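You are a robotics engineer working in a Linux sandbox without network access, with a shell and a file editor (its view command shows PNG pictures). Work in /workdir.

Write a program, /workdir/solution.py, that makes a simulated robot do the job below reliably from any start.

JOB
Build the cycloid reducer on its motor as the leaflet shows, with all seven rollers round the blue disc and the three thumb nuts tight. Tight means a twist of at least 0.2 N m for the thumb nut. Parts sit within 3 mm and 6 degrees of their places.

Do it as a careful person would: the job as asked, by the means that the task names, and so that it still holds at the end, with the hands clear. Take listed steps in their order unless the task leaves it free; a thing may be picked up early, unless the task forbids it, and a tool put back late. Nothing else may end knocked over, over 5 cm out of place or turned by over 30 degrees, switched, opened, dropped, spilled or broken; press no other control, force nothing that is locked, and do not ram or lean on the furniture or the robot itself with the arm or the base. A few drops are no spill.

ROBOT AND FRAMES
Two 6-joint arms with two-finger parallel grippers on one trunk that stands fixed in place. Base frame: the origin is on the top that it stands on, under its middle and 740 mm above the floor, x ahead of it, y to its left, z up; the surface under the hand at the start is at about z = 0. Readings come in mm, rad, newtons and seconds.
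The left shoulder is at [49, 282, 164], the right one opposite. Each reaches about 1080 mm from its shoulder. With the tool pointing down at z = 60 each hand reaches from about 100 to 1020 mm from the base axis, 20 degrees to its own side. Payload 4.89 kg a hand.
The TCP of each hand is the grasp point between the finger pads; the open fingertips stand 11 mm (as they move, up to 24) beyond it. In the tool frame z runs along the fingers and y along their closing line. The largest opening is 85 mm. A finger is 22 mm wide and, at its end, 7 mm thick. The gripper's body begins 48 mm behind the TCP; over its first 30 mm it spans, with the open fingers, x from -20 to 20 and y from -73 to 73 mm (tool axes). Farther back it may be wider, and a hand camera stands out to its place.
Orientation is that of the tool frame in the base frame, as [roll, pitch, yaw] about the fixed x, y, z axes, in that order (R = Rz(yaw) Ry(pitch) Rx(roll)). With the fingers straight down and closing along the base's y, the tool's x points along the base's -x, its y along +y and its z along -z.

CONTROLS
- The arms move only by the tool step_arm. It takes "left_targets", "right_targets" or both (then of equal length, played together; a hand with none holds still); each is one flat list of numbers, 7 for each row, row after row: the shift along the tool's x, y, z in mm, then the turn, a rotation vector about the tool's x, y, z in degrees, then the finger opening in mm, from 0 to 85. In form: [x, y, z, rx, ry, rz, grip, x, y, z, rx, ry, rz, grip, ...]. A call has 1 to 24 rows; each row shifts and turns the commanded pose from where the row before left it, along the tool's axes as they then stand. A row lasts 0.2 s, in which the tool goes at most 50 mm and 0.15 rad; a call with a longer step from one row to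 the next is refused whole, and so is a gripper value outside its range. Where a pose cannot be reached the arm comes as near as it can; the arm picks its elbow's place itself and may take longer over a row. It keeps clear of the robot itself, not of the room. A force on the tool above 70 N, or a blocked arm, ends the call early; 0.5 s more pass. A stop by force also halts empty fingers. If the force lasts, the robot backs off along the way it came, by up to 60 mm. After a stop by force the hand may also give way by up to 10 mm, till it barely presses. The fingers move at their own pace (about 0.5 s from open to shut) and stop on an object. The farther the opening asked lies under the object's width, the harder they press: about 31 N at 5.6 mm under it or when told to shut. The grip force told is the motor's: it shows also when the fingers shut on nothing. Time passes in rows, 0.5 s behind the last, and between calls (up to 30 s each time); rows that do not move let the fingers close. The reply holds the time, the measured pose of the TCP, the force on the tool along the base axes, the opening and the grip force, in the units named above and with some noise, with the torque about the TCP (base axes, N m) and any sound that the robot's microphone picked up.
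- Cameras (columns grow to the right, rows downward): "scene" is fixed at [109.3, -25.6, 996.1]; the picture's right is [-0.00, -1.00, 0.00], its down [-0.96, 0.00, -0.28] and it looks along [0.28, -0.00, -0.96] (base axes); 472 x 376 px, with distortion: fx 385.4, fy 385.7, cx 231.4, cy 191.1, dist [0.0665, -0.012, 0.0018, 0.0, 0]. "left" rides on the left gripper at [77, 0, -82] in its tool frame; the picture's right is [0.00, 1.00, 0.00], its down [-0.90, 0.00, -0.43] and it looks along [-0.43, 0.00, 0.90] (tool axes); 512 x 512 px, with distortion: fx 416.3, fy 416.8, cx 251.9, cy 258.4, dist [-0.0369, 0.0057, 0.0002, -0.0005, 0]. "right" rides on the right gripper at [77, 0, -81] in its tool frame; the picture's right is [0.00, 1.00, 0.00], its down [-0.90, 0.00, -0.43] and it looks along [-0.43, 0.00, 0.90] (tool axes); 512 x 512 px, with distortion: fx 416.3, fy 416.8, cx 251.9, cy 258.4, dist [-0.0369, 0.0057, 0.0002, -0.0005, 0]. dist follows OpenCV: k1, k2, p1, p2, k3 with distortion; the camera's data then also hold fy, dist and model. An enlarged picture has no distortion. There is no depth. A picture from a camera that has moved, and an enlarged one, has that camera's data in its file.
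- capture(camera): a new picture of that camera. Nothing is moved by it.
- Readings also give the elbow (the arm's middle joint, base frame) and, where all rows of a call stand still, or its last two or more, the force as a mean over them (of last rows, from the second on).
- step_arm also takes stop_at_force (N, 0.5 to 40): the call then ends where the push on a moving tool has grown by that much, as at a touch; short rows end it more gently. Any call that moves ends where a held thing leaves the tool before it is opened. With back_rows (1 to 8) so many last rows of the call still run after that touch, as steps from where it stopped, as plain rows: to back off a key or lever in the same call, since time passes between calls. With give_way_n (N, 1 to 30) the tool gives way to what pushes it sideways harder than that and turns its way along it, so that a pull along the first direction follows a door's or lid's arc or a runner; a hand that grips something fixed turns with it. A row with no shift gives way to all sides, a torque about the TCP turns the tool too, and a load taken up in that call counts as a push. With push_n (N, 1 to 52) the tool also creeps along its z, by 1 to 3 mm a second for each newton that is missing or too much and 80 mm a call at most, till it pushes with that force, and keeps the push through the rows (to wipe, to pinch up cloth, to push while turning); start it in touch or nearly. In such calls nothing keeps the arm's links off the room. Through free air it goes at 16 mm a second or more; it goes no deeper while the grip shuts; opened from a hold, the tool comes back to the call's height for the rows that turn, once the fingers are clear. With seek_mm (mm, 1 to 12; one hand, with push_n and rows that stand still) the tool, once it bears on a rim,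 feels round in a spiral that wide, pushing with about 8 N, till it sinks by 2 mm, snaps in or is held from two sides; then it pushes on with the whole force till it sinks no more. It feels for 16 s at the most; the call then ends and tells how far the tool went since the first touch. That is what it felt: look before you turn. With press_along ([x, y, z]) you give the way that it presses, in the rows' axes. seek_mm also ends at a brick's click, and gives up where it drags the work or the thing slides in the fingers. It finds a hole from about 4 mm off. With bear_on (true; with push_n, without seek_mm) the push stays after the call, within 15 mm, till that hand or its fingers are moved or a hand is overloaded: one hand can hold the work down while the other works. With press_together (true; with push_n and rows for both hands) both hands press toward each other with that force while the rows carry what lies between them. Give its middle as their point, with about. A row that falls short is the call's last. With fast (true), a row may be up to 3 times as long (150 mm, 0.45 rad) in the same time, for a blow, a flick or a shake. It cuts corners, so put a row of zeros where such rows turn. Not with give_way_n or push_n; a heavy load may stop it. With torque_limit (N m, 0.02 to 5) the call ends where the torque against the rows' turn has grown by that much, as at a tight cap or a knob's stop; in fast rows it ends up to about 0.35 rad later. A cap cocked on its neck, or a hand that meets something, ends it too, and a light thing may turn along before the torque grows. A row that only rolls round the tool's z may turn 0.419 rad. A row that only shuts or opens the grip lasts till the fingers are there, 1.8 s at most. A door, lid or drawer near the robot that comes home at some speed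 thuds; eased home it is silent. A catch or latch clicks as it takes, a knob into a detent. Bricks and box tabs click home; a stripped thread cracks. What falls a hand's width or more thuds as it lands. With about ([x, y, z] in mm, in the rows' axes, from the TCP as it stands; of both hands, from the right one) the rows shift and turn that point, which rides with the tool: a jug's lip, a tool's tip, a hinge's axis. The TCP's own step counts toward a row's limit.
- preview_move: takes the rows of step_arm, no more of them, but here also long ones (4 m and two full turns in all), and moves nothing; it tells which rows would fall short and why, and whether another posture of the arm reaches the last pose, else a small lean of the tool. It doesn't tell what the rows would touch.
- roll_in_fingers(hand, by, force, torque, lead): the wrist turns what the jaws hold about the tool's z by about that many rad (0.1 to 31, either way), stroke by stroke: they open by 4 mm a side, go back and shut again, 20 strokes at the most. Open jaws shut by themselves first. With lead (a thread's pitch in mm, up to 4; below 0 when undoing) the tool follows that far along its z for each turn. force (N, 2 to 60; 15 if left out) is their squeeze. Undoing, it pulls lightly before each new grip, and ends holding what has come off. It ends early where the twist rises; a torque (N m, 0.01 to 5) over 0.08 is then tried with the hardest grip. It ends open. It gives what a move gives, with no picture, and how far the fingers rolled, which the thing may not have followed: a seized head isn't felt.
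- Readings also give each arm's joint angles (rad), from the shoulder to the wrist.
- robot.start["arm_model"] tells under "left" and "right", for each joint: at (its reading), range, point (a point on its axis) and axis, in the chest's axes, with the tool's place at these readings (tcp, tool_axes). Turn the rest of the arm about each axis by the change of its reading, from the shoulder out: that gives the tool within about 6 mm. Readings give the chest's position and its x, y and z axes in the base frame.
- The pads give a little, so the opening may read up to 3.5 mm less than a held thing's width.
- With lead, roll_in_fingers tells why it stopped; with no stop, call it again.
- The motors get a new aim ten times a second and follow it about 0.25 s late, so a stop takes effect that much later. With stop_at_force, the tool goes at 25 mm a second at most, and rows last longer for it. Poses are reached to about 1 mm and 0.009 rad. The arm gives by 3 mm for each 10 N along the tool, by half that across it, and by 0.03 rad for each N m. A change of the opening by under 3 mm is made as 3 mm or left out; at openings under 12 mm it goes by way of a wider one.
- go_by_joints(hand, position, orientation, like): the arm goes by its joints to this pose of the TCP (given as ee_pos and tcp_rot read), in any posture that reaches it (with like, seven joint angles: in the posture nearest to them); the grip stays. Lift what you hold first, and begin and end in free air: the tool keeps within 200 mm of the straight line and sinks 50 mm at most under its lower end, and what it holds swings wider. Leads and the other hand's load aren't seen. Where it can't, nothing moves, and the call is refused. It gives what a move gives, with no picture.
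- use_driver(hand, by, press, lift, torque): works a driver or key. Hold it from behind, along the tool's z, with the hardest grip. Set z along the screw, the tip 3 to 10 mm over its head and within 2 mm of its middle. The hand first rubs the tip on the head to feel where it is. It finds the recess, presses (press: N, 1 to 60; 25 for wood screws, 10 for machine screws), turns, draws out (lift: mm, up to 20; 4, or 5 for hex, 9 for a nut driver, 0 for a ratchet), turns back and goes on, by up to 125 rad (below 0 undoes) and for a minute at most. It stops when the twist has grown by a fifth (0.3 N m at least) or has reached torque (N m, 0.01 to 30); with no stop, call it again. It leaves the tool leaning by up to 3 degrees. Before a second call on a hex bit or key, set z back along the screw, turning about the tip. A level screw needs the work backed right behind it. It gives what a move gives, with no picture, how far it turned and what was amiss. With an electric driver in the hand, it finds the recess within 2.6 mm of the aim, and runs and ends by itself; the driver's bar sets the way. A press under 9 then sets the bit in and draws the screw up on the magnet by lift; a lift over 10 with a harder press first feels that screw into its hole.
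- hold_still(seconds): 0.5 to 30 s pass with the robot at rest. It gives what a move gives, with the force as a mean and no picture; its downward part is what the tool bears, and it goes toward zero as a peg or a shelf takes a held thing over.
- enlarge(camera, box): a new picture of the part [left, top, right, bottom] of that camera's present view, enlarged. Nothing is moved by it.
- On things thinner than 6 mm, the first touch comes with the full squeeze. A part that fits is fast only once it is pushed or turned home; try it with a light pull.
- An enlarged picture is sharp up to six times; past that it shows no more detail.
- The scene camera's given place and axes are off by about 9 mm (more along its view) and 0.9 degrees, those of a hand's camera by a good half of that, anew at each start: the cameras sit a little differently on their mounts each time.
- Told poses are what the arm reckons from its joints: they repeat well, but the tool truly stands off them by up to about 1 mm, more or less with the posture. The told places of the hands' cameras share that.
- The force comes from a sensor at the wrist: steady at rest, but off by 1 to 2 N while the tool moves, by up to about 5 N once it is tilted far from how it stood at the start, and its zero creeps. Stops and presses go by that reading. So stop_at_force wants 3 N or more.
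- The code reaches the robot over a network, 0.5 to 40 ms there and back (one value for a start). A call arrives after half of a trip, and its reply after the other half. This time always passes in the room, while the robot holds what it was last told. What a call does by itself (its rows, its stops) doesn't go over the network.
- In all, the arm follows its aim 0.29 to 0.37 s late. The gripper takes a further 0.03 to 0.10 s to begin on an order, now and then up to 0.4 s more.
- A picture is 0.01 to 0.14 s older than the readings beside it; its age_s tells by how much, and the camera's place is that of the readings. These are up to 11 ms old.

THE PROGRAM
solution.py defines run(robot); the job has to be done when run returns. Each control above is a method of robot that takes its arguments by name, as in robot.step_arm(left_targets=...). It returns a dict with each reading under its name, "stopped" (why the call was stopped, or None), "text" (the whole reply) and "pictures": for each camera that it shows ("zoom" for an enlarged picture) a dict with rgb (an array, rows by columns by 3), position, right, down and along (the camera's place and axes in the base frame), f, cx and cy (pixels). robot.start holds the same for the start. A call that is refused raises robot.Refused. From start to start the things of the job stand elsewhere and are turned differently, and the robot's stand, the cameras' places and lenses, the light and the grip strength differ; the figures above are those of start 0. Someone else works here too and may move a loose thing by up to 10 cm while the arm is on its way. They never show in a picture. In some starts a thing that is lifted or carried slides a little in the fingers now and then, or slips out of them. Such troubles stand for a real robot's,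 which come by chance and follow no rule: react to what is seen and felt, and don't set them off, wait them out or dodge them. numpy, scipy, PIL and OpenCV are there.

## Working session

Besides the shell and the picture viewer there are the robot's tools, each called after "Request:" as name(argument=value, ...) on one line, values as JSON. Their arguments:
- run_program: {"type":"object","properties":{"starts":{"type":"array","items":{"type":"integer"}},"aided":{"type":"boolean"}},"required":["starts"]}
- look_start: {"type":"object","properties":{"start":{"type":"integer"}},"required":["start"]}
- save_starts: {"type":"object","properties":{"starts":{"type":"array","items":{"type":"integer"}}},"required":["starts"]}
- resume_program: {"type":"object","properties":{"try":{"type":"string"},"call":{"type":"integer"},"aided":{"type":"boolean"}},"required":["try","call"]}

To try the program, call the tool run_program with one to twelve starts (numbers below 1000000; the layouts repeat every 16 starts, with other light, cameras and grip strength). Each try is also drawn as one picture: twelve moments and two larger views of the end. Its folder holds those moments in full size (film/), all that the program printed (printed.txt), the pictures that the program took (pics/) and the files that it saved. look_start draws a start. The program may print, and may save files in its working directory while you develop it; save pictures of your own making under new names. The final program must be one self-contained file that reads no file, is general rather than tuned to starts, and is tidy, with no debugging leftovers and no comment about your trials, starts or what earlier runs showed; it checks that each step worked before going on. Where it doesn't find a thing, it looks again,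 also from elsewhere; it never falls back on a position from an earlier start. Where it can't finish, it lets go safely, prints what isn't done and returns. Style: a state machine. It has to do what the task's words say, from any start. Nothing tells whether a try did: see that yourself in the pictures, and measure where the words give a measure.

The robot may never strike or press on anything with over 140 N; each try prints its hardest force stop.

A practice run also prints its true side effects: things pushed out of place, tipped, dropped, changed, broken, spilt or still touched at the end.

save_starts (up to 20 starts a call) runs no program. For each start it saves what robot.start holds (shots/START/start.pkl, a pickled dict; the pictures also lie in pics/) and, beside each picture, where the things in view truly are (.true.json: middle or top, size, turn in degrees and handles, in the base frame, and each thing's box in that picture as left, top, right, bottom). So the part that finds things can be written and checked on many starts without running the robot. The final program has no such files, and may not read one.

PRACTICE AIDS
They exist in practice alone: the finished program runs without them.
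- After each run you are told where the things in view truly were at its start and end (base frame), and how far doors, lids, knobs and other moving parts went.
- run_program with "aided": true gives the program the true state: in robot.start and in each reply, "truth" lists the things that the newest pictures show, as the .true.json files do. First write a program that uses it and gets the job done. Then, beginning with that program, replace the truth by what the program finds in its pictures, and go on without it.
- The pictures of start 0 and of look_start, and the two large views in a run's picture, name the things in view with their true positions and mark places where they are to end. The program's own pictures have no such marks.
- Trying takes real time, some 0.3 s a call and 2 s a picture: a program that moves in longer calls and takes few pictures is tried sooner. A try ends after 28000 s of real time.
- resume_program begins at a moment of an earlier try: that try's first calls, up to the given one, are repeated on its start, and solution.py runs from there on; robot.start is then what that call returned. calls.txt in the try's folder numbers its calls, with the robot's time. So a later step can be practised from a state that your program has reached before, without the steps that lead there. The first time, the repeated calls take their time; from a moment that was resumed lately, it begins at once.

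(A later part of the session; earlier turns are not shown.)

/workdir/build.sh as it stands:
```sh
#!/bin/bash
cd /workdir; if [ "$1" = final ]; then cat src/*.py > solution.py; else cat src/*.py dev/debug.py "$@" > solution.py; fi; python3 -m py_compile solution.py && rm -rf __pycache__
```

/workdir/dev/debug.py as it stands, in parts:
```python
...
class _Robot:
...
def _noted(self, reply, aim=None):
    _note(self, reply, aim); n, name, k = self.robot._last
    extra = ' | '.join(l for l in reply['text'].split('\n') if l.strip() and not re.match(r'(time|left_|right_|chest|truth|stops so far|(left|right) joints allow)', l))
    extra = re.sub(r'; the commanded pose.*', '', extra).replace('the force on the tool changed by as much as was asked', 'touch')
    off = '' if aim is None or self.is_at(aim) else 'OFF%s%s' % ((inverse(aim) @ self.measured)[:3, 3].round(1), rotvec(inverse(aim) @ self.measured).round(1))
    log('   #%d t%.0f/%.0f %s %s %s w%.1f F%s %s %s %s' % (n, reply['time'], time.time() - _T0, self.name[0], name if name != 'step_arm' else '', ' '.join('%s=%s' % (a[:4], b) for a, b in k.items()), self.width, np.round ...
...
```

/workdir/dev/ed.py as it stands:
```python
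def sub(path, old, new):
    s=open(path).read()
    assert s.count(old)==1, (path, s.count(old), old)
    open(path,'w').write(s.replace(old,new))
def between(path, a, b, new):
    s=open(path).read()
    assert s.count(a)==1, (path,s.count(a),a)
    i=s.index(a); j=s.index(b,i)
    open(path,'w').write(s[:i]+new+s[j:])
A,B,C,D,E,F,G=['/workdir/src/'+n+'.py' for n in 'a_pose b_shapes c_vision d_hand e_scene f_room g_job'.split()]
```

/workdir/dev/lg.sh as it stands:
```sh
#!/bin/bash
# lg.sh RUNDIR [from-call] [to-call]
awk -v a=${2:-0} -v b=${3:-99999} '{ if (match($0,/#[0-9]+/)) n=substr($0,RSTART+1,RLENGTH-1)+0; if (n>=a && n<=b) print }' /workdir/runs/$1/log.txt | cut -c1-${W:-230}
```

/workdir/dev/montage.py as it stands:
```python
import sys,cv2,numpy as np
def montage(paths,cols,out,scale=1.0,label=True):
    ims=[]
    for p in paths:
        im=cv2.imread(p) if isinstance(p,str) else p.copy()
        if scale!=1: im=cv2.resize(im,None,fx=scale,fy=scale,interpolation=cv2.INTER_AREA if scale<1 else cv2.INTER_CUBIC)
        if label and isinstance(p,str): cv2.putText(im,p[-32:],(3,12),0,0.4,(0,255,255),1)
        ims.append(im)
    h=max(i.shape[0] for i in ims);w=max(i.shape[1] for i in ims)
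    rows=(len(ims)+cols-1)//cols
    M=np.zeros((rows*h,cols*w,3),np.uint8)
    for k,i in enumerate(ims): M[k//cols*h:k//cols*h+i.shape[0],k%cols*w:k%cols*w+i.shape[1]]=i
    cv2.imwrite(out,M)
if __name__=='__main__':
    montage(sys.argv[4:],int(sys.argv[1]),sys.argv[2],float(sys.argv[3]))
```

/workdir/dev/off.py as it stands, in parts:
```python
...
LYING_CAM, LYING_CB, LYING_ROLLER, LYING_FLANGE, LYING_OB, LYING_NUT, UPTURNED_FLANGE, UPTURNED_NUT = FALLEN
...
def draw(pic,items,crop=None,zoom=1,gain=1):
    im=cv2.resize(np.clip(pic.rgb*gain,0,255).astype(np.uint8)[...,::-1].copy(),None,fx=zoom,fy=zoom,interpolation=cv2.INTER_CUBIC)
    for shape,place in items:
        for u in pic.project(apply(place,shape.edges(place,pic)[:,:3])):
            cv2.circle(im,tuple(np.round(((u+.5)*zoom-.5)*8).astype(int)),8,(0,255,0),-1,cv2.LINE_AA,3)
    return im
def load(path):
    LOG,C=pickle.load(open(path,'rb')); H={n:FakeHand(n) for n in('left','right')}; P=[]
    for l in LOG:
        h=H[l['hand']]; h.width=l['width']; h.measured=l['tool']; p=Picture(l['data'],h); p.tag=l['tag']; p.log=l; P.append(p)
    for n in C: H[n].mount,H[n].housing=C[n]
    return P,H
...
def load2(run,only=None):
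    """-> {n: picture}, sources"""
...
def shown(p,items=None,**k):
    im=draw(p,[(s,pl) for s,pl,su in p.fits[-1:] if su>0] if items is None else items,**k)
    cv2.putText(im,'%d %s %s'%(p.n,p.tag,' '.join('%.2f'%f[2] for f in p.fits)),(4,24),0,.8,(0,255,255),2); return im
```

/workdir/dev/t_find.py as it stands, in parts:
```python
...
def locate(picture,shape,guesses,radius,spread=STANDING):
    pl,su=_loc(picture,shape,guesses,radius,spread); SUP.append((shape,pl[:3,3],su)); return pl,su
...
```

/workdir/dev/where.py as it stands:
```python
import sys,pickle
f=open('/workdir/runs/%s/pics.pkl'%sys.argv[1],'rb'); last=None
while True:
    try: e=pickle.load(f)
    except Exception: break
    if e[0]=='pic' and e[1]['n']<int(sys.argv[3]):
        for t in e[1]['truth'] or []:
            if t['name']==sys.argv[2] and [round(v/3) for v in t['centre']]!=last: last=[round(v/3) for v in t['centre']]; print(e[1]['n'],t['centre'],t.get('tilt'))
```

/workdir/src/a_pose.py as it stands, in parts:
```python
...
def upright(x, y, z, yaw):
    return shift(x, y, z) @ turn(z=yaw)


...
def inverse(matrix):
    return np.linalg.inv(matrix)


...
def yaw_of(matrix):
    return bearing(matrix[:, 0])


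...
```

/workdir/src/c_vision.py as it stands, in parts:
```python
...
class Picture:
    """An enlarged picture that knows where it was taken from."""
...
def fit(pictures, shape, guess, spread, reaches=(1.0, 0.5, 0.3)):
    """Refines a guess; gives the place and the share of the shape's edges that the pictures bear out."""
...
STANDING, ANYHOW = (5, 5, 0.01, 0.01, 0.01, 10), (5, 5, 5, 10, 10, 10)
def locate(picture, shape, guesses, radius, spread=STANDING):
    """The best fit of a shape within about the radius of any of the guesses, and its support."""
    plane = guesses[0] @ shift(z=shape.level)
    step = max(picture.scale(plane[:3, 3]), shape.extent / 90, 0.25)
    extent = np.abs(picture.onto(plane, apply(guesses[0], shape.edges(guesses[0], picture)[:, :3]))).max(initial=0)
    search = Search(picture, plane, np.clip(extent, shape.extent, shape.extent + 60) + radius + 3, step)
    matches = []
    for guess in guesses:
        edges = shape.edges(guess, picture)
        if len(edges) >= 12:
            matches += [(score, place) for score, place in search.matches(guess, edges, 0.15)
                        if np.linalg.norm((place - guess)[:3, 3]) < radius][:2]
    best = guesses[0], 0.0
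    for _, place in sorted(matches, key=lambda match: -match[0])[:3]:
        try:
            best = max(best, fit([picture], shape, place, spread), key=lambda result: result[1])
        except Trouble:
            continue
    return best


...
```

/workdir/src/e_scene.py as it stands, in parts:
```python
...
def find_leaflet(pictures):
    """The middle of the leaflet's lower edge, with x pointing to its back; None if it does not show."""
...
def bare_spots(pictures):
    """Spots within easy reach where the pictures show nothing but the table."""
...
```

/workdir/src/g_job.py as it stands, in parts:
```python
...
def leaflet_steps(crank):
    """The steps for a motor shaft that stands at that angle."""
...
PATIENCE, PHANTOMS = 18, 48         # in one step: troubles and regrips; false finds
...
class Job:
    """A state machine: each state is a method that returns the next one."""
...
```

```bash
cd /workdir && grep -h -o "head pan.*" runs/022_start2013/log.txt | cut -c1-32 | sort | uniq -c; python3 - <<'E'
import pickle,glob,numpy as np
np.set_printoptions(precision=2,suppress=True)
for S in sorted(int(p.split('/')[-1]) for p in glob.glob('/workdir/shots/*')):
    s=pickle.load(open(f'/workdir/shots/{S}/start.pkl','rb')); c=s['pictures']['scene']
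    print(S,np.round(c['position']),np.array(c['along']),round(c['f']),c['rgb'].shape[:2],s['pictures']['left']['rgb'].shape[:2],round(s['pictures']['left']['f']),s.get('head pan, tilt'),s['arm_model']['left']['point'][0],len(s))
E
```

```text
    409 head pan, tilt: [0.059, 1.148]
     16 head pan, tilt: [0.059, 1.148] |
0 [109. -26. 996.] [ 0.28 -0.   -0.96] 385 (376, 472) (512, 512) 416 None [60.0, 420.0, 0.0] 23
1 [  36.  -59. 1053.] [ 0.29 -0.06 -0.96] 426 (376, 472) (512, 512) 416 None [60.0, 420.0, 0.0] 23
2 [ -58. -141. 1035.] [ 0.36  0.26 -0.9 ] 378 (376, 472) (512, 512) 416 None [60.0, 420.0, 0.0] 23
3 [  23.   15. 1125.] [ 0.16  0.03 -0.99] 349 (376, 472) (512, 512) 416 None [60.0, 420.0, 0.0] 23
4 [  71.  -73. 1090.] [ 0.11  0.02 -0.99] 318 (376, 472) (512, 512) 416 None [60.0, 420.0, 0.0] 23
5 [  67.    4. 1114.] [ 0.16 -0.05 -0.99] 315 (376, 472) (512, 512) 416 None [60.0, 420.0, 0.0] 23
6 [ -72.  -44. 1024.] [ 0.35  0.03 -0.94] 358 (376, 472) (512, 512) 416 None [60.0, 420.0, 0.0] 23
7 [ -56.  144. 1386.] [ 0.24 -0.15 -0.96] 503 (376, 472) (512, 512) 416 None [60.0, 420.0, 0.0] 23
8 [  27.  218. 1030.] [ 0.36 -0.19 -0.91] 474 (376, 472) (512, 512) 416 None [60.0, 420.0, 0.0] 23
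9 [-98.  -1. 828.] [ 0.38 -0.01 -0.92] 171 (376, 472) (512, 512) 416 [-0.014, 1.178] [60.0, 420.0, 0.0] 24
10 [  75. -867.  432.] [ 0.17  0.93 -0.32] 427 (376, 472) (512, 512) 416 None [60.0, 420.0, 0.0] 23
11 [ -58.  129. 1347.] [ 0.28 -0.08 -0.96] 440 (376, 472) (512, 512) 416 None [60.0, 420.0, 0.0] 23
12 [-97.  -6. 828.] [ 0.39 -0.04 -0.92] 208 (376, 472) (512, 512) 416 [-0.094, 1.164] [60.0, 420.0, 0.0] 24
13 [ 97.  22. 990.] [ 0.23  0.12 -0.97] 384 (376, 472) (512, 512) 416 None [60.0, 420.0, 0.0] 23
14 [-89.  -4. 834.] [ 0.48 -0.03 -0.88] 215 (376, 472) (512, 512) 416 [-0.056, 1.075] [60.0, 420.0, 0.0] 24
15 [  70. -177. 1078.] [ 0.26  0.06 -0.96] 396 (376, 472) (512, 512) 416 None [60.0, 420.0, 0.0] 23
2009 [ -31.  -24. 1021.] [ 0.35 -0.01 -0.94] 358 (376, 472) (512, 512) 416 None [60.0, 420.0, 0.0] 23
2010 [ 91. 176. 991.] [ 0.14 -0.25 -0.96] 417 (376, 472) (512, 512) 416 None [60.0, 420.0, 0.0] 23
2011 [  24.  -84. 1099.] [ 0.26  0.05 -0.96] 338 (376, 472) (512, 512) 416 None [60.0, 420.0, 0.0] 23
2012 [ -23.  108. 1042.] [ 0.38 -0.07 -0.92] 343 (376, 472) (512, 512) 416 None [60.0, 420.0, 0.0] 23
2013 [-95.   4. 830.] [ 0.41  0.02 -0.91] 241 (376, 472) (512, 512) 416 [0.059, 1.148] [60.0, 420.0, 0.0] 24
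3000 [ 44. 775. 622.] [ 0.24 -0.78 -0.58] 423 (376, 472) (512, 512) 416 None [60.0, 420.0, 0.0] 23
3001 [  50.  -79. 1061.] [ 0.28  0.05 -0.96] 429 (376, 472) (512, 512) 416 None [60.0, 420.0, 0.0] 23
3002 [ -50.   22. 1070.] [ 0.34  0.01 -0.94] 346 (376, 472) (512, 512) 416 None [60.0, 420.0, 0.0] 23
3003 [-186.  -85. 1403.] [ 0.35  0.04 -0.93] 490 (376, 472) (512, 512) 416 None [60.0, 420.0, 0.0] 23
3004 [ -24.  151. 1061.] [ 0.35 -0.15 -0.93] 450 (376, 472) (512, 512) 416 None [60.0, 420.0, 0.0] 23
3005 [  45.   47. 1026.] [ 0.34  0.07 -0.94] 396 (376, 472) (512, 512) 416 None [60.0, 420.0, 0.0] 23
3006 [-99.   6. 827.] [ 0.37  0.04 -0.93] 196 (376, 472) (512, 512) 416 [0.106, 1.189] [60.0, 420.0, 0.0] 24
3007 [  35.   26. 1048.] [ 0.34 -0.08 -0.94] 323 (376, 472) (512, 512) 416 None [60.0, 420.0, 0.0] 23
3008 [107.  91. 997.] [ 0.28 -0.15 -0.95] 432 (376, 472) (512, 512) 416 None [60.0, 420.0, 0.0] 23
3009 [  -9.  -16. 1043.] [ 0.34 -0.09 -0.94] 428 (376, 472) (512, 512) 416 None [60.0, 420.0, 0.0] 23
3010 [ -88.   22. 1066.] [ 0.33  0.02 -0.94] 381 (376, 472) (512, 512) 416 None [60.0, 420.0, 0.0] 23
3011 [-277.  160. 1435.] [ 0.34 -0.06 -0.94] 485 (376, 472) (512, 512) 416 None [60.0, 420.0, 0.0] 23
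3012 [-200.   98. 1396.] [ 0.31 -0.07 -0.95] 422 (376, 472) (512, 512) 416 None [60.0, 420.0, 0.0] 23
3013 [-128. -222. 1482.] [ 0.25  0.09 -0.96] 445 (376, 472) (512, 512) 416 None [60.0, 420.0, 0.0] 23
3014 [   4.   43. 1071.] [ 0.24 -0.04 -0.97] 351 (376, 472) (512, 512) 416 None [60.0, 420.0, 0.0] 23
3015 [ -27.   83. 1078.] [ 0.32 -0.07 -0.94] 348 (376, 472) (512, 512) 416 None [60.0, 420.0, 0.0] 23
3016 [-96.  -4. 828.] [ 0.4  -0.03 -0.92] 196 (376, 472) (512, 512) 416 [-0.07, 1.164] [60.0, 420.0, 0.0] 24
3017 [  97.  -27. 1046.] [ 0.2  -0.03 -0.98] 318 (376, 472) (512, 512) 416 None [60.0, 420.0, 0.0] 23
3018 [ -64.   26. 1069.] [ 0.34  0.02 -0.94] 355 (376, 472) (512, 512) 416 None [60.0, 420.0, 0.0] 23
3019 [ -93.  -39. 1002.] [ 0.45  0.03 -0.89] 464 (376, 472) (512, 512) 416 None [60.0, 420.0, 0.0] 23
```

```bash
cd /workdir && cat > dev/x_resume.py <<'E'
RES = {2009: ('022', 0), 2010: ('022', 8), 2011: ('022', 9), 2012: ('022', 0), 2013: ('022', 10)}
def run(robot):
    S = int(os.getcwd().split('start')[-1].split('_')[0]); r, k = RES[S]
    s0 = pickle.load(open(f'/workdir/shots/{S}/start.pkl', 'rb')); now = robot.start
    R = _Robot(robot); R.start = s0; R.reply = now
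    _JOB[0] = j = Job(R); j.state = 'resumed'
    f = open(f'/workdir/runs/{r}_start{S}/pics.pkl', 'rb'); W = []
    while True:
        e = pickle.load(f)
        if e[0] == 'fit' and e[2] == 'SHAFT': shaft = e[3]
        if e[0] == 'pic' and e[1]['hand'] != 'scene': W.append(e[1])
        if e[0] == 'mounts': break
    pics = []
    for h in j.hands:
        h.mount, h.housing = e[1][h.name]
        for l in [l for l in W if l['hand'] == h.name][:15:5]:
            p = Picture(dict(rgb=cv2.imdecode(l['jpg'], 1), f=l['f'], cx=l['c'][0], cy=l['c'][1]), h); p.tool = l['tool']; p.opening = l['width']; pics.append(p)
        h.reading = now; h.aim = h.measured; h.parked = abs(h.aim[1, 3]) > 700
    j.scene.mount = e[1]['scene'][0]
    j.steps = leaflet_steps(yaw_of(inverse(j.hands[1].housing) @ shaft))
    for s in j.steps[:k]: s.done = True
    j.leaflet, j.bare = find_leaflet(pics), bare_spots(pics)
    j.hand = next(h for h in j.hands if not h.parked); j.last_seen = j.hand.aim[:3, 3]
    pickle.dump(('mounts', e[1]), _PK)
    st = j.resurvey
    try:
        while st and not j.steps[k].done and time.time() - _T0 < 1500:
            try: st = st()
            except (Trouble, robot.Refused) as t:
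                print(st.__name__, t); j.troubles += 1; st = j.recover if j.troubles < PATIENCE + 4 else None
        print('DONE' if j.steps[k].done else 'FAILED', time.time() - _T0)
    except Exception: print(traceback.format_exc()[-800:])
    _PK.close()
E
./build.sh dev/x_resume.py
```

```text
(no output)
```

Request:
resume_program(try="022_start2009", call=108, aided=true)

```text
start 2009: the program ran to its end; ended at 469 s after 192 calls; force stops 0; side effects: none; picture: runs/025_start2009/film.png
truly, at the start (base frame, mm): reducer housing middle [281.0, -47.0, 46.0], turned -87.0 degrees; eccentric cam middle [301.0, -189.0, 6.0], turned 16.0 degrees; cam bearing middle [120.0, -239.0, 6.0], turned -5.0 degrees; lobed disc middle [467.0, -343.0, 5.0], turned -14.0 degrees; steel roller middle [245.0, -204.0, 15.0], turned -178.0 degrees; steel roller middle [390.0, 74.0, 15.0], turned 12.0 degrees; steel roller middle [130.0, -146.0, 15.0], turned -153.0 degrees; steel roller middle [443.0, -117.0, 15.0], turned 131.0 degrees; steel roller middle [436.0, 24.0, 15.0], turned 97.0 degrees; steel roller middle [203.0, 237.0, 15.0], turned 138.0 degrees; steel roller middle [399.0, 43.0, 15.0], turned 150.0 degrees; output flange middle [71.0, -141.0, 20.0], turned -95.0 degrees; reducer cover middle [390.0, 202.0, 8.0], turned -156.0 degrees; output bearing middle [368.0, -233.0, 6.0], turned -147.0 degrees; thumb nut middle [98.0, -62.0, 7.0], turned -77.0 degrees; thumb nut middle [390.0, -44.0, 7.0], turned -7.0 degrees
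truly, at the end (base frame, mm): reducer housing middle [281.0, -47.0, 46.0], turned -87.0 degrees; eccentric cam middle [276.0, -50.0, 64.0], turned -87.0 degrees; cam bearing middle [120.0, -239.0, 6.0], turned -5.0 degrees; steel roller middle [245.0, -204.0, 15.0], turned -178.0 degrees; steel roller middle [390.0, 74.0, 15.0], turned 12.0 degrees; steel roller middle [130.0, -146.0, 15.0], turned -153.0 degrees; steel roller middle [436.0, 24.0, 15.0], turned 97.0 degrees; steel roller middle [203.0, 237.0, 15.0], turned 138.0 degrees; output flange middle [71.0, -141.0, 20.0], turned -95.0 degrees; reducer cover middle [390.0, 202.0, 8.0], turned -156.0 degrees; output bearing middle [368.0, -233.0, 6.0], turned -147.0 degrees; thumb nut middle [84.0, -308.0, 7.0], turned -98.0 degrees; thumb nut middle [98.0, -62.0, 7.0], turned -77.0 degrees; thumb nut middle [390.0, -44.0, 7.0], turned -7.0 degrees; roller holder middle [233.0, 100.0, 7.0], turned -90.0 degrees; reducer leaflet middle [598.0, 35.0, 133.0], turned -87.0 degrees
DONE 674.4165296554565
```

Request:
resume_program(try="022_start2013", call=483, aided=true)

```text
start 2013: the program ran to its end; ended at 1003 s after 203 calls; force stops 0; side effects: none; picture: runs/026_start2013/film.png
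truly, at the start (base frame, mm): reducer housing middle [293.0, 80.0, 46.0], turned -90.0 degrees; cam bearing middle [465.0, 45.0, 6.0], turned -4.0 degrees; lobed disc middle [397.0, -33.0, 5.0], turned 173.0 degrees; steel roller middle [137.0, 249.0, 15.0], turned 44.0 degrees; steel roller middle [141.0, 193.0, 15.0], turned 113.0 degrees; steel roller middle [356.0, 218.0, 15.0], turned -141.0 degrees; output flange middle [129.0, -177.0, 20.0], turned 146.0 degrees; reducer cover middle [379.0, 348.0, 8.0], turned 97.0 degrees; output bearing middle [368.0, -198.0, 6.0], turned 178.0 degrees; thumb nut middle [317.0, -166.0, 7.0], turned 73.0 degrees; thumb nut middle [277.0, -45.0, 7.0], turned 125.0 degrees; thumb nut middle [162.0, 75.0, 7.0], turned -1.0 degrees; reducer leaflet middle [603.0, 63.0, 133.0], turned -88.0 degrees; fuse holder middle [278.0, 585.0, 8.0], turned -90.0 degrees; controller leaflet middle [607.0, 840.0, 133.0], turned -90.0 degrees
truly, at the end (base frame, mm): reducer housing middle [293.0, 80.0, 46.0], turned -90.0 degrees; cam bearing middle [288.0, 78.0, 64.0], turned -125.0 degrees; lobed disc middle [288.0, 78.0, 63.0], turned 150.0 degrees; steel roller middle [262.0, 60.0, 63.0], turned 120.0 degrees; output flange middle [178.0, -152.0, 20.0], turned -47.0 degrees; reducer cover middle [379.0, 348.0, 8.0], turned 97.0 degrees; output bearing middle [368.0, -198.0, 6.0], turned 178.0 degrees; thumb nut middle [317.0, -166.0, 7.0], turned 73.0 degrees; thumb nut middle [277.0, -45.0, 7.0], turned 125.0 degrees; thumb nut middle [162.0, 75.0, 7.0], turned -1.0 degrees; roller holder middle [233.0, 250.0, 7.0], turned -90.0 degrees
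#119/10 approach the output flange is not where it was
FAILED 1573.9930274486542
```

Request:
resume_program(try="022_start2012", call=128, aided=true)

```text
start 2012: the program ran to its end; ended at 585 s after 249 calls; force stops 0; side effects: none; picture: runs/027_start2012/film.png
truly, at the start (base frame, mm): reducer housing middle [352.0, -40.0, 46.0], turned -179.0 degrees; eccentric cam middle [354.0, 123.0, 6.0], turned 74.0 degrees; cam bearing middle [300.0, -385.0, 6.0], turned 168.0 degrees; lobed disc middle [191.0, -65.0, 5.0], turned -101.0 degrees; steel roller middle [112.0, -12.0, 15.0], turned -4.0 degrees; steel roller middle [264.0, -81.0, 15.0], turned -98.0 degrees; steel roller middle [74.0, 129.0, 15.0], turned -133.0 degrees; steel roller middle [76.0, -161.0, 15.0], turned 10.0 degrees; steel roller middle [130.0, -148.0, 15.0], turned -141.0 degrees; steel roller middle [426.0, 82.0, 15.0], turned -35.0 degrees; steel roller middle [208.0, -4.0, 15.0], turned -119.0 degrees; output flange middle [302.0, -199.0, 20.0], turned -76.0 degrees; reducer cover middle [333.0, 258.0, 8.0], turned 155.0 degrees; output bearing middle [440.0, -311.0, 6.0], turned 2.0 degrees; thumb nut middle [450.0, -451.0, 7.0], turned -144.0 degrees; thumb nut middle [294.0, -276.0, 7.0], turned -147.0 degrees
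truly, at the end (base frame, mm): reducer housing middle [352.0, -40.0, 46.0], turned -179.0 degrees; eccentric cam middle [349.0, -34.0, 64.0], turned -178.0 degrees; cam bearing middle [300.0, -385.0, 6.0], turned 168.0 degrees; lobed disc middle [191.0, -65.0, 5.0], turned -101.0 degrees; steel roller middle [112.0, -12.0, 15.0], turned -4.0 degrees; steel roller middle [264.0, -81.0, 15.0], turned -98.0 degrees; steel roller middle [74.0, 129.0, 15.0], turned -133.0 degrees; steel roller middle [76.0, -161.0, 15.0], turned 10.0 degrees; steel roller middle [130.0, -148.0, 15.0], turned -141.0 degrees; steel roller middle [426.0, 82.0, 15.0], turned -35.0 degrees; steel roller middle [208.0, -4.0, 15.0], turned -119.0 degrees; output flange middle [302.0, -199.0, 20.0], turned -76.0 degrees; reducer cover middle [333.0, 258.0, 8.0], turned 155.0 degrees; thumb nut middle [450.0, -451.0, 7.0], turned -144.0 degrees; thumb nut middle [294.0, -276.0, 7.0], turned -147.0 degrees; thumb nut middle [77.0, -305.0, 7.0], turned -82.0 degrees
DONE 809.9264743328094
```

```bash
cd /workdir; for r in runs/02[5-9]_*; do echo == $r; grep -v "^   #\|^   pic\|triangulated.* 0\.[0-6]" $r/log.txt | cut -c1-150 | head -60; done
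```

```text
== runs/025_start2009
RESURVEY 0 eccentric cam 
   found [('roller holder', 233, 100, 0, 1.0), ('cover', 384, 214, 0, 0.98), ('blue disc', 468, -343, 0, 1.0), ('output flange', 70, -141, 0, 1.0), ('
CHOOSE 0 eccentric cam 
SEARCH 0 eccentric cam 
   found [('eccentric cam', 370, -37, 0, 0.66)]
   found [('lying eccentric cam', 249, 22, 0, 0.66), ('lying eccentric cam', 255, -114, 0, 0.72)]
   found [('eccentric cam', 282, -98, 11, 0.59)]
   found [('lying eccentric cam', 256, -110, 11, 0.67), ('lying eccentric cam', 282, -100, 11, 0.62)]
   found [('eccentric cam', 242, 0, 78, 0.6)]
   found [('lying eccentric cam', 247, -100, 78, 0.61), ('lying eccentric cam', 242, 1, 78, 0.7)]
   found [('eccentric cam', 230, 34, 0, 0.66)]
   found [('lying eccentric cam', 353, -24, 0, 0.69)]
   found [('eccentric cam', 282, -99, 11, 0.97)]
   found [('lying eccentric cam', 282, -98, 11, 0.66), ('lying eccentric cam', 241, -98, 11, 0.62)]
CHOOSE 0 eccentric cam 
APPROACH 0 eccentric cam right [14.5, 2.5, 345.0, 20.0, -6.0, 15.0]
PICK 0 eccentric cam 
PUT_DOWN 0 eccentric cam 
REVIEW 0 eccentric cam 
CHOOSE 0 eccentric cam 
APPROACH 0 eccentric cam right [14.5, 2.5, 330.0, 0.0, 0.0, 0.0]
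PICK 0 eccentric cam 
CARRY 0 eccentric cam 
ALIGN 0 eccentric cam 
INSERT 0 eccentric cam 
RELEASE 0 eccentric cam 
CHECK 0 eccentric cam 
== runs/026_start2013
RESURVEY 10 output flange 
   found [('roller holder', 234, 251, 0, 1.0), ('cover', 393, 350, 0, 1.0), ('output bearing', 369, -197, 0, 0.94), ('thumb nut', 161, 75, 0, 1.0), ('
CHOOSE 10 output flange 
SEARCH 10 output flange 
   found [('lying output flange', 213, -17, 0, 1.0)]
CHOOSE 10 output flange 
APPROACH 10 output flange right [50.0, 19.0, 390.0, -35.0, 0.0, 0.0]
PICK 10 output flange 
PUT_DOWN 10 output flange 
REVIEW 10 output flange 
CHOOSE 10 output flange 
SEARCH 10 output flange 
   found [('lying output flange', 189, -124, 0, 0.91), ('lying output flange', 364, -176, 0, 0.59)]
   triangulated [105, 108] at [ 189.44 -122.77   -0.32] lean 0.7 yaw -143.7 support 0.90
CHOOSE 10 output flange 
APPROACH 10 output flange left [24.2, 8.6, 180.0, -35.0, -0.40000000000000036, 0.0]
  TROUBLE the output flange is not where it was
RECOVER 10 output flange 
CHOOSE 10 output flange 
SEARCH 10 output flange 
   found [('lying output flange', 189, -124, 0, 0.85), ('lying output flange', 184, -119, 0, 0.76)]
CHOOSE 10 output flange 
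APPROACH 10 output flange left [24.2, 8.6, 0.0, 0.0, -7.0, 12.0]
PICK 10 output flange 
PUT_DOWN 10 output flange 
REVIEW 10 output flange 
CHOOSE 10 output flange 
SEARCH 10 output flange 
   found [('lying output flange', 210, -125, 0, 0.82)]
CHOOSE 10 output flange 
APPROACH 10 output flange right [24.2, 8.6, 0.0, 55.0, 0.40000000000000036, 0.0]
PICK 10 output flange 
PUT_DOWN 10 output flange 
REVIEW 10 output flange 
CHOOSE 10 output flange 
SEARCH 10 output flange 
   found [('output flange', 178, -154, 0, 0.99)]
   found [('lying output flange', 191, -116, 0, 0.63)]
   found [('lying output flange', 177, -153, 0, 0.7)]
== runs/027_start2012
RESURVEY 0 eccentric cam 
   found [('roller holder', 233, 101, 0, 1.0), ('cover', 339, 272, 0, 1.0), ('blue disc', 190, -65, 0, 1.0), ('output flange', 302, -199, 0, 1.0), ('o
CHOOSE 0 eccentric cam 
SEARCH 0 eccentric cam 
   found [('eccentric cam', 435, 0, 0, 0.68)]
   found [('lying eccentric cam', 372, -114, 0, 0.66)]
   found [('eccentric cam', 332, 12, 11, 0.71)]
   found [('lying eccentric cam', 334, 13, 11, 0.63), ('lying eccentric cam', 301, 0, 11, 0.59)]
   found [('lying eccentric cam', 299, -6, 78, 0.58)]
   found [('eccentric cam', 285, 17, 0, 0.66), ('eccentric cam', 419, 20, 0, 0.63)]
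   found [('lying eccentric cam', 355, -98, 0, 0.61), ('lying eccentric cam', 284, 16, 0, 0.8)]
   found [('eccentric cam', 287, 13, 11, 0.64)]
   found [('lying eccentric cam', 290, 14, 11, 0.59)]
   found [('lying eccentric cam', 301, -7, 78, 0.62)]
   found [('eccentric cam', 285, -14, 0, 0.58)]
   found [('lying eccentric cam', 421, -13, 0, 0.72), ('lying eccentric cam', 356, -129, 0, 0.81)]
   found [('eccentric cam', 333, 13, 11, 0.9)]
   triangulated [207, 210] at [333.31  11.88   9.87] lean 0.7 yaw 144.7 support 0.89
CHOOSE 0 eccentric cam 
APPROACH 0 eccentric cam right [14.5, 2.5, 330.0, 60.0, 7.0, 17.0]
PICK 0 eccentric cam 
PUT_DOWN 0 eccentric cam 
REVIEW 0 eccentric cam 
CHOOSE 0 eccentric cam 
APPROACH 0 eccentric cam right [14.5, 2.5, 225.0, 0.0, 0.0, 0.0]
PICK 0 eccentric cam 
CARRY 0 eccentric cam 
ALIGN 0 eccentric cam 
INSERT 0 eccentric cam 
RELEASE 0 eccentric cam 
CHECK 0 eccentric cam 
```

```bash
cd /workdir && W=170 dev/lg.sh 026_start2013 95 203 | grep -v "preview" | head -120
```

```text
   #97 t748/1158 r   w85.3 F[0.2 0.4 0.6] at [205. -96. 237.]  head pan, tilt: [0.059, 1.148]
   found [('lying output flange', 189, -124, 0, 0.91), ('lying output flange', 364, -176, 0, 0.59)]
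   #104 t767/1198 r   w85.3 F[-0.4 -0.2  1. ] at [ 185. -119.  113.]  head pan, tilt: [0.059, 1.148]
   pic 105 FLANGE: moved [14.2  -0.25 21.93] tilt [ 1.   -2.49] yaw 28.2 support 0.45
   pic 105 LYING_FLANGE: moved [-0.15 -1.01  0.89] tilt [1.38 0.  ] yaw 0.4 support 0.85
   pic 105 UPTURNED_FLANGE: moved [-11.02   1.24   3.79] tilt [-4.18  0.49] yaw 0.0 support 0.38
   #107 t778/1212 r   w85.3 F[ 0.2 -0.1  1.1] at [ 184. -128.  112.]  head pan, tilt: [0.059, 1.148]
   pic 108 FLANGE: moved [-5.05 17.72 15.48] tilt [ 6.36 -5.35] yaw 43.3 support 0.48
   pic 108 LYING_FLANGE: moved [-0.72 -0.79  0.32] tilt [0.88 0.02] yaw 0.5 support 0.94
   triangulated [105, 108] at [ 189.44 -122.77   -0.32] lean 0.7 yaw -143.7 support 0.90
   pic 108 UPTURNED_FLANGE: moved [-17.46   4.63   5.09] tilt [ 1.63 -0.31] yaw 0.0 support 0.39
CHOOSE 10 output flange 
   #110 t789/1226 r   w85.3 F[-0.9 -0.6  0.5] at [ 400. -249.  430.]  head pan, tilt: [0.059, 1.148]
   #111 t794/1231 r   w85.3 F[ 0.3 -0.8  0.9] at [ 132. -813.  430.]  head pan, tilt: [0.059, 1.148]
   #112 t795/1232 r   w85.3 F[ 0.1 -0.4  0.4] at [  60. -820.  430.]  head pan, tilt: [0.059, 1.148]
   #113 t800/1236 l   w84.7 F[-0.4 -0.3  0.6] at [406. 327. 429.]  head pan, tilt: [0.059, 1.148]
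   #114 t802/1237 l   w84.7 F[-0.5  0.8  0.3] at [399. 249. 429.]  head pan, tilt: [0.059, 1.148]
APPROACH 10 output flange left [24.2, 8.6, 180.0, -35.0, -0.40000000000000036, 0.0]
   #117 t806/1242 l   w34.5 F[-1.3 -1.3  1.8] at [ 147. -152.   80.] OFF[ 2.   1.7 -1. ][-0.   0.3  0.3] head pan, tilt: [0.059, 1.148]
   #118 t807/1243 l   w34.5 F[-1.3 -1.4  1.4] at [ 150. -152.   80.]  head pan, tilt: [0.059, 1.148]
   pic 119 LYING_FLANGE: moved [-3.77 -2.27 -0.  ] tilt [0. 0.] yaw -121.9 support 0.51
  TROUBLE the output flange is not where it was
RECOVER 10 output flange 
   #120 t813/1252 l   w34.5 F[-1.3 -1.3  1.8] at [ 150. -152.   80.]  head pan, tilt: [0.059, 1.148]
   #121 t814/1253 l   w34.5 F[-0.8 -0.8  1.1] at [ 135. -162.  105.]  head pan, tilt: [0.059, 1.148]
   #122 t816/1255 l   w34.5 F[-0.8 -1.3  1.2] at [ 135. -162.  140.]  head pan, tilt: [0.059, 1.148]
CHOOSE 10 output flange 
SEARCH 10 output flange 
   #124 t819/1258 l   w85.3 F[-0.2  0.6 -0.6] at [ 188. -130.  244.]  head pan, tilt: [0.059, 1.148]
   found [('lying output flange', 189, -124, 0, 0.85), ('lying output flange', 184, -119, 0, 0.76)]
   #131 t836/1292 l   w85.3 F[-0.9  0.3  0.9] at [ 189. -131.  119.]  head pan, tilt: [0.059, 1.148]
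   pic 132 FLANGE: moved [12.65 -5.3  20.8 ] tilt [1.64 5.44] yaw 54.4 support 0.50
   pic 132 LYING_FLANGE: moved [ 0.06 -1.25  1.08] tilt [0.88 0.  ] yaw 0.4 support 0.89
   pic 132 UPTURNED_FLANGE: moved [-9.17 -0.19  5.95] tilt [-1.75  0.05] yaw 0.0 support 0.46
   #134 t846/1308 l   w85.3 F[-0.6  0.   0.2] at [ 193. -127.  123.]  head pan, tilt: [0.059, 1.148]
   #135 t850/1311 l   w85.3 F[-0.2  0.   0.3] at [ 196. -125.  119.]  head pan, tilt: [0.059, 1.148]
   pic 136 FLANGE: moved [-4.67  9.81 -4.21] tilt [-1.96  1.97] yaw 6.3 support 0.38
   pic 136 LYING_FLANGE: moved [-1.22 -0.88  1.26] tilt [ 1.14 -0.  ] yaw -0.2 support 0.86
   triangulated [132, 136] at [ 189.07 -122.59   -0.76] lean 0.3 yaw -143.2 support 0.87
   pic 136 UPTURNED_FLANGE: moved [-16.49   3.65  10.21] tilt [-2.5  -1.23] yaw -0.0 support 0.41
CHOOSE 10 output flange 
APPROACH 10 output flange left [24.2, 8.6, 0.0, 0.0, -7.0, 12.0]
   #139 t859/1326 l   w33.9 F[-0.3  0.5  0. ] at [ 183. -127.   96.]  head pan, tilt: [0.059, 1.148]
   pic 140 LYING_FLANGE: moved [ 0.47 -0.1   0.  ] tilt [-0. -0.] yaw 0.0 support 0.80
PICK 10 output flange 
   #141 t862/1330 l   w33.9 F[-0.3  0.5  0.1] at [ 183. -127.   87.]  head pan, tilt: [0.059, 1.148]
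   #142 t865/1334 l  stop=8 w33.9 F[-0.1  0.4  0.1] at [ 183. -127.   33.]  head pan, tilt: [0.059, 1.148]
   #143 t867/1336 l   w24.1 F[-0.5  0.1  0.2] at [ 183. -127.   33.]  head pan, tilt: [0.059, 1.148]
   pic 144 LYING_FLANGE: moved [-0.04 -0.39  0.  ] tilt [ 0.07 -0.  ] yaw -0.7 support 0.87
   #145 t869/1340 l  stop=12 w24.1 F[-0.9  0.6 -0.6] at [ 183. -127.   42.]  head pan, tilt: [0.059, 1.148]
PUT_DOWN 10 output flange 
   #147 t873/1345 l   w24.1 F[-0.3  0.5 -0.5] at [ 215. -130.   48.]  head pan, tilt: [0.059, 1.148]
   #148 t875/1348 l  stop=4 w24.1 F[-0.8  0.2  0.6] at [ 216. -130.   33.]  head pan, tilt: [0.059, 1.148] | stopped in row 8 (left hand): touch
   #149 t877/1349 l   w33.9 F[-0.5  0.5  0.8] at [ 216. -130.   33.]  head pan, tilt: [0.059, 1.148]
   #150 t879/1351 l   w33.9 F[-0.5  0.5 -0.2] at [ 215. -130.   78.]  head pan, tilt: [0.059, 1.148]
REVIEW 10 output flange 
   #152 t881/1355 l   w85.3 F[-0.4  0.3 -0.1] at [281.  79. 167.]  head pan, tilt: [0.059, 1.148]
   pic 153 OUTLINE: moved [-0.06  0.05  0.  ] tilt [-0.  0.] yaw -0.1 support 0.87
CHOOSE 10 output flange 
SEARCH 10 output flange 
   #155 t884/1357 l   w85.3 F[-0.9  0.4 -0.2] at [ 203. -127.  243.]  head pan, tilt: [0.059, 1.148]
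   found [('lying output flange', 210, -125, 0, 0.82)]
   #162 t908/1405 l   w85.3 F[-0.6  0.2  0.3] at [ 204. -126.  119.]  head pan, tilt: [0.059, 1.148]
   pic 163 FLANGE: moved [-18.69   0.34  11.63] tilt [-0.53  8.52] yaw 37.0 support 0.37
   pic 163 LYING_FLANGE: moved [-0.12  0.57  0.51] tilt [ 0.13 -0.  ] yaw -0.8 support 0.81
   pic 163 UPTURNED_FLANGE: moved [-16.76   1.28  -0.04] tilt [-0.56 -5.15] yaw -0.0 support 0.36
   #165 t916/1421 l   w85.3 F[-0.7  0.1  0. ] at [ 212. -132.  119.]  head pan, tilt: [0.059, 1.148]
   pic 166 FLANGE: moved [ -3.09 -14.86   8.67] tilt [-0.72 -0.34] yaw 51.9 support 0.42
   pic 166 LYING_FLANGE: moved [-0.49  0.17  1.09] tilt [0.88 0.  ] yaw 0.6 support 0.86
   triangulated [163, 166] at [ 210.76 -124.67    0.23] lean 0.1 yaw -47.9 support 0.79
   pic 166 UPTURNED_FLANGE: moved [-16.89  -3.39   5.27] tilt [-0.19 -1.35] yaw -0.0 support 0.48
CHOOSE 10 output flange 
   #168 t925/1437 l   w85.3 F[-0.6  0.1  0. ] at [400. 250. 430.]  head pan, tilt: [0.059, 1.148]
   #169 t930/1444 l   w85.3 F[-0.3  0.6  0. ] at [133. 813. 431.]  head pan, tilt: [0.059, 1.148]
   #170 t932/1446 l   w85.3 F[-0.5  0.5 -0.1] at [ 60. 819. 431.]  head pan, tilt: [0.059, 1.148]
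   #171 t937/1452 r   w85.3 F[-0.5 -0.3  0.4] at [ 406. -326.  431.]  head pan, tilt: [0.059, 1.148]
   #172 t938/1453 r   w85.3 F[ 0.  -0.1  0.6] at [ 399. -249.  431.]  head pan, tilt: [0.059, 1.148]
APPROACH 10 output flange right [24.2, 8.6, 0.0, 55.0, 0.40000000000000036, 0.0]
   #175 t943/1458 r   w34.8 F[-0.8 -0.3  1.8] at [ 258. -176.   62.]  head pan, tilt: [0.059, 1.148]
   pic 176 LYING_FLANGE: moved [ 0.61  0.43 -0.  ] tilt [0. 0.] yaw 0.4 support 0.92
PICK 10 output flange 
   #177 t945/1464 r   w34.8 F[-0.8 -0.3  1.8] at [ 255. -172.   57.]  head pan, tilt: [0.059, 1.148]
   #178 t949/1468 r  stop=8 w34.8 F[ 0.5 -0.1  1.6] at [ 224. -139.   25.]  head pan, tilt: [0.059, 1.148]
   #179 t950/1470 r   w24.1 F[ 0.5 -0.2  2. ] at [ 224. -139.   25.]  head pan, tilt: [0.059, 1.148]
   pic 180 LYING_FLANGE: moved [-0.42 -0.24 -0.  ] tilt [ 0.1 -0. ] yaw -0.4 support 0.97
   #181 t952/1474 r  stop=12 w24.1 F[-0.3 -0.3  0.5] at [ 225. -139.   35.]  head pan, tilt: [0.059, 1.148]
PUT_DOWN 10 output flange 
   #183 t957/1484 r   w24.1 F[-0.4 -0.9 -1.2] at [ 199. -148.  122.]  head pan, tilt: [0.059, 1.148]
   #184 t958/1486 r   w24.1 F[-0.2 -0.5 -1. ] at [ 197. -150.   76.]  head pan, tilt: [0.059, 1.148]
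   #185 t960/1489 r  stop=4 w24.1 F[-1.2 -0.8  0.9] at [ 197. -149.   61.]  head pan, tilt: [0.059, 1.148] | stopped in row 8 (right hand): touch
   #186 t962/1491 r   w34.8 F[-1.2 -0.9  0.3] at [ 197. -149.   61.]  head pan, tilt: [0.059, 1.148]
   #187 t964/1493 r   w34.8 F[-0.1  0.  -0.6] at [ 197. -150.  106.]  head pan, tilt: [0.059, 1.148]
REVIEW 10 output flange 
   #189 t966/1497 r   w85.3 F[-0.6 -0.7  0.8] at [289.  87. 160.]  head pan, tilt: [0.059, 1.148]
   pic 190 OUTLINE: moved [ 0.21 -0.15 -0.  ] tilt [-0.  0.] yaw 0.2 support 0.85
CHOOSE 10 output flange 
SEARCH 10 output flange 
   #192 t969/1501 r   w85.3 F[ 0.1 -0.8  0.1] at [ 210. -144.  237.]  head pan, tilt: [0.059, 1.148]
   found [('output flange', 178, -154, 0, 0.99)]
   found [('lying output flange', 191, -116, 0, 0.63)]
   found [('lying output flange', 177, -153, 0, 0.7)]
   #199 t994/1553 r   w85.3 F[-0.3 -0.9  0.8] at [ 178. -148.  140.]  head pan, tilt: [0.059, 1.148]
   pic 200 FLANGE: moved [0.94 1.49 0.46] tilt [0.41 0.  ] yaw 0.0 support 0.97
   pic 200 LYING_FLANGE: moved [12.6  -0.52  1.74] tilt [-1.05  0.09] yaw -4.5 support 0.59
   pic 200 UPTURNED_FLANGE: moved [-4.68  3.53  6.68] tilt [ 0.9  -4.63] yaw 0.0 support 0.49
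   #202 t1003/1568 r   w85.3 F[ 0.1 -0.1  0.7] at [ 170. -154.  140.]  head pan, tilt: [0.059, 1.148]
   pic 203 FLANGE: moved [0.73 1.16 0.82] tilt [0.14 0.43] yaw -0.1 support 0.98
   triangulated [200, 203] at [ 177.99 -152.67    0.38] lean 0.3 yaw 13.2 support 0.98
   pic 203 LYING_FLANGE: moved [ 3.58 11.87  3.97] tilt [-0.56 -1.44] yaw 69.0 support 0.55
   triangulated [200, 203] at [ 177.99 -152.11   26.88] lean 1.3 yaw 8.9 support 0.37
   pic 203 UPTURNED_FLANGE: moved [ 1.41 -5.75  3.03] tilt [-1.42  6.9 ] yaw 0.1 support 0.60
```

```bash
cd /workdir && cat > /tmp/m.py <<'E'
exec(open('/workdir/dev/off.py').read())
P,H=load2('026_start2013',{119})
p=P[119]; g=upright(189.4,-122.8,0,-143.7); sh=LYING_FLANGE.shape
pl,su=locate(p,sh,[g],10); print(pl[:3,3],yaw_of(pl),su)
print(fit([p],sh,g,STANDING))
montage([shown(p),draw(p,[(sh,g)]),draw(p,[(sh,pl)])],3,'/workdir/dev/m1.png',0.7)
E
python3 /tmp/m.py
```

```text
[ 189.4 -122.8    0. ] -143.7 0.0
(array([[  -0.81,    0.59,   -0.  ,  188.23],
       [  -0.59,   -0.81,   -0.  , -123.21],
       [  -0.  ,    0.  ,    1.  ,   -0.  ],
       [   0.  ,    0.  ,    0.  ,    1.  ]]), 0.8279631733894348)
```

View /workdir/dev/m1.png

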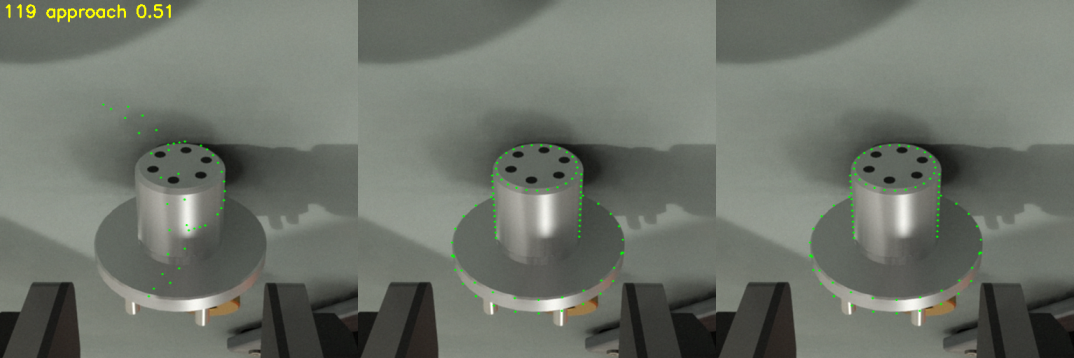

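```bash
cd /workdir && cat > /tmp/e.py <<'E'
exec(open('/workdir/dev/ed.py').read())
sub(C,'''    for _, place in sorted(matches, key=lambda match: -match[0])[:3]:''','''    for _, place in [*sorted(matches, key=lambda match: -match[0])[:3], (0, guesses[0])]:''')
sub('/workdir/dev/debug.py','(time|left_|right_|chest|truth|','(time|head|left_|right_|chest|truth|')
E
python3 /tmp/e.py; ./build.sh dev/x_resume.py
```

```text
(no output)
```

Request:
resume_program(try="022_start2010", call=757, aided=true)

```text
start 2010: the program ran to its end; ended at 1172 s after 120 calls; force stops 0; side effects: none; picture: runs/028_start2010/film.png
truly, at the start (base frame, mm): reducer housing middle [283.0, -23.0, 46.0], turned -93.0 degrees; eccentric cam middle [308.0, -238.0, 6.0], turned -57.0 degrees; cam bearing middle [462.0, -116.0, 6.0], turned -118.0 degrees; lobed disc middle [161.0, -207.0, 5.0], turned 108.0 degrees; steel roller middle [90.0, 261.0, 15.0], turned 135.0 degrees; steel roller middle [283.0, 316.0, 15.0], turned 145.0 degrees; steel roller middle [171.0, 188.0, 15.0], turned -60.0 degrees; steel roller middle [431.0, 41.0, 15.0], turned -61.0 degrees; steel roller middle [385.0, 291.0, 15.0], turned 174.0 degrees; steel roller middle [385.0, 34.0, 15.0], turned -159.0 degrees; steel roller middle [169.0, -117.0, 15.0], turned 107.0 degrees; output flange middle [406.0, -212.0, 20.0], turned 113.0 degrees; reducer cover middle [407.0, 160.0, 8.0], turned 3.0 degrees; output bearing middle [282.0, -141.0, 6.0], turned 63.0 degrees; thumb nut middle [349.0, -125.0, 7.0], turned 130.0 degrees; thumb nut middle [415.0, -16.0, 7.0], turned -44.0 degrees
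truly, at the end (base frame, mm): reducer housing middle [283.0, -23.0, 46.0], turned -93.0 degrees; eccentric cam middle [277.0, -26.0, 64.0], turned -95.0 degrees; cam bearing middle [277.0, -26.0, 64.0], turned -103.0 degrees; lobed disc middle [277.0, -26.0, 63.0], turned -153.0 degrees; steel roller middle [90.0, 261.0, 15.0], turned 135.0 degrees; steel roller middle [236.0, 15.0, 26.0], turned 73.0 degrees; steel roller middle [302.0, -45.0, 63.0], turned -34.0 degrees; steel roller middle [264.0, 7.0, 63.0], turned -63.0 degrees; steel roller middle [293.0, 6.0, 63.0], turned 141.0 degrees; steel roller middle [310.0, -18.0, 63.0], turned -113.0 degrees; steel roller middle [246.0, -14.0, 63.0], turned -12.0 degrees; output flange middle [406.0, -212.0, 20.0], turned 113.0 degrees; reducer cover middle [407.0, 160.0, 8.0], turned 3.0 degrees; output bearing middle [282.0, -141.0, 6.0], turned 63.0 degrees; thumb nut middle [415.0, -16.0, 7.0], turned -44.0 degrees; thumb nut middle [103.0, -296.0, 7.0], turned 26.0 degrees
FAILED 1600.3893792629242
```

```bash
cd /workdir; for r in runs/028_*; do echo == $r; grep -v "^   #\|^   pic\|triangulated.* 0\.[0-6]" $r/log.txt | cut -c1-150 | head -60; done; python3 dev/where.py 022_start2011 "steel roller" 0; grep -n "DROPPED\|TROUBLE\|^CHECK" runs/022_start2011/log.txt | tail -12 | cut -c1-120
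```

```text
== runs/028_start2010
RESURVEY 8 roller 
   found [('roller holder', 233, 200, 0, 1.0), ('cover', 408, 147, 0, 1.0), ('output flange', 406, -211, 0, 1.0), ('output bearing', 283, -141, 0, 0.8
CHOOSE 8 roller 
SEARCH 8 roller 
   found [('roller', 263, 46, 0, 0.61)]
   found [('lying roller', 347, -107, 0, 0.59), ('lying roller', 193, 147, 0, 0.61)]
   found [('roller', 236, 15, 11, 1.0), ('roller', 254, -80, 11, 0.59)]
   found [('lying roller', 239, 21, 11, 0.59), ('lying roller', 324, -69, 11, 0.7)]
506:CHECK 5 roller 
541:DROPPED roller at 42
542:  TROUBLE dropped
667:CHECK 6 roller 
684:  TROUBLE stopped in row 5 (right hand): the held thing left the tool; the commanded pose is now the measured one
748:DROPPED roller at 33
749:  TROUBLE dropped
887:CHECK 7 roller 
916:CHECK 8 roller 
934:DROPPED roller at 52
935:  TROUBLE dropped
974:  TROUBLE no hand reaches the roller
```

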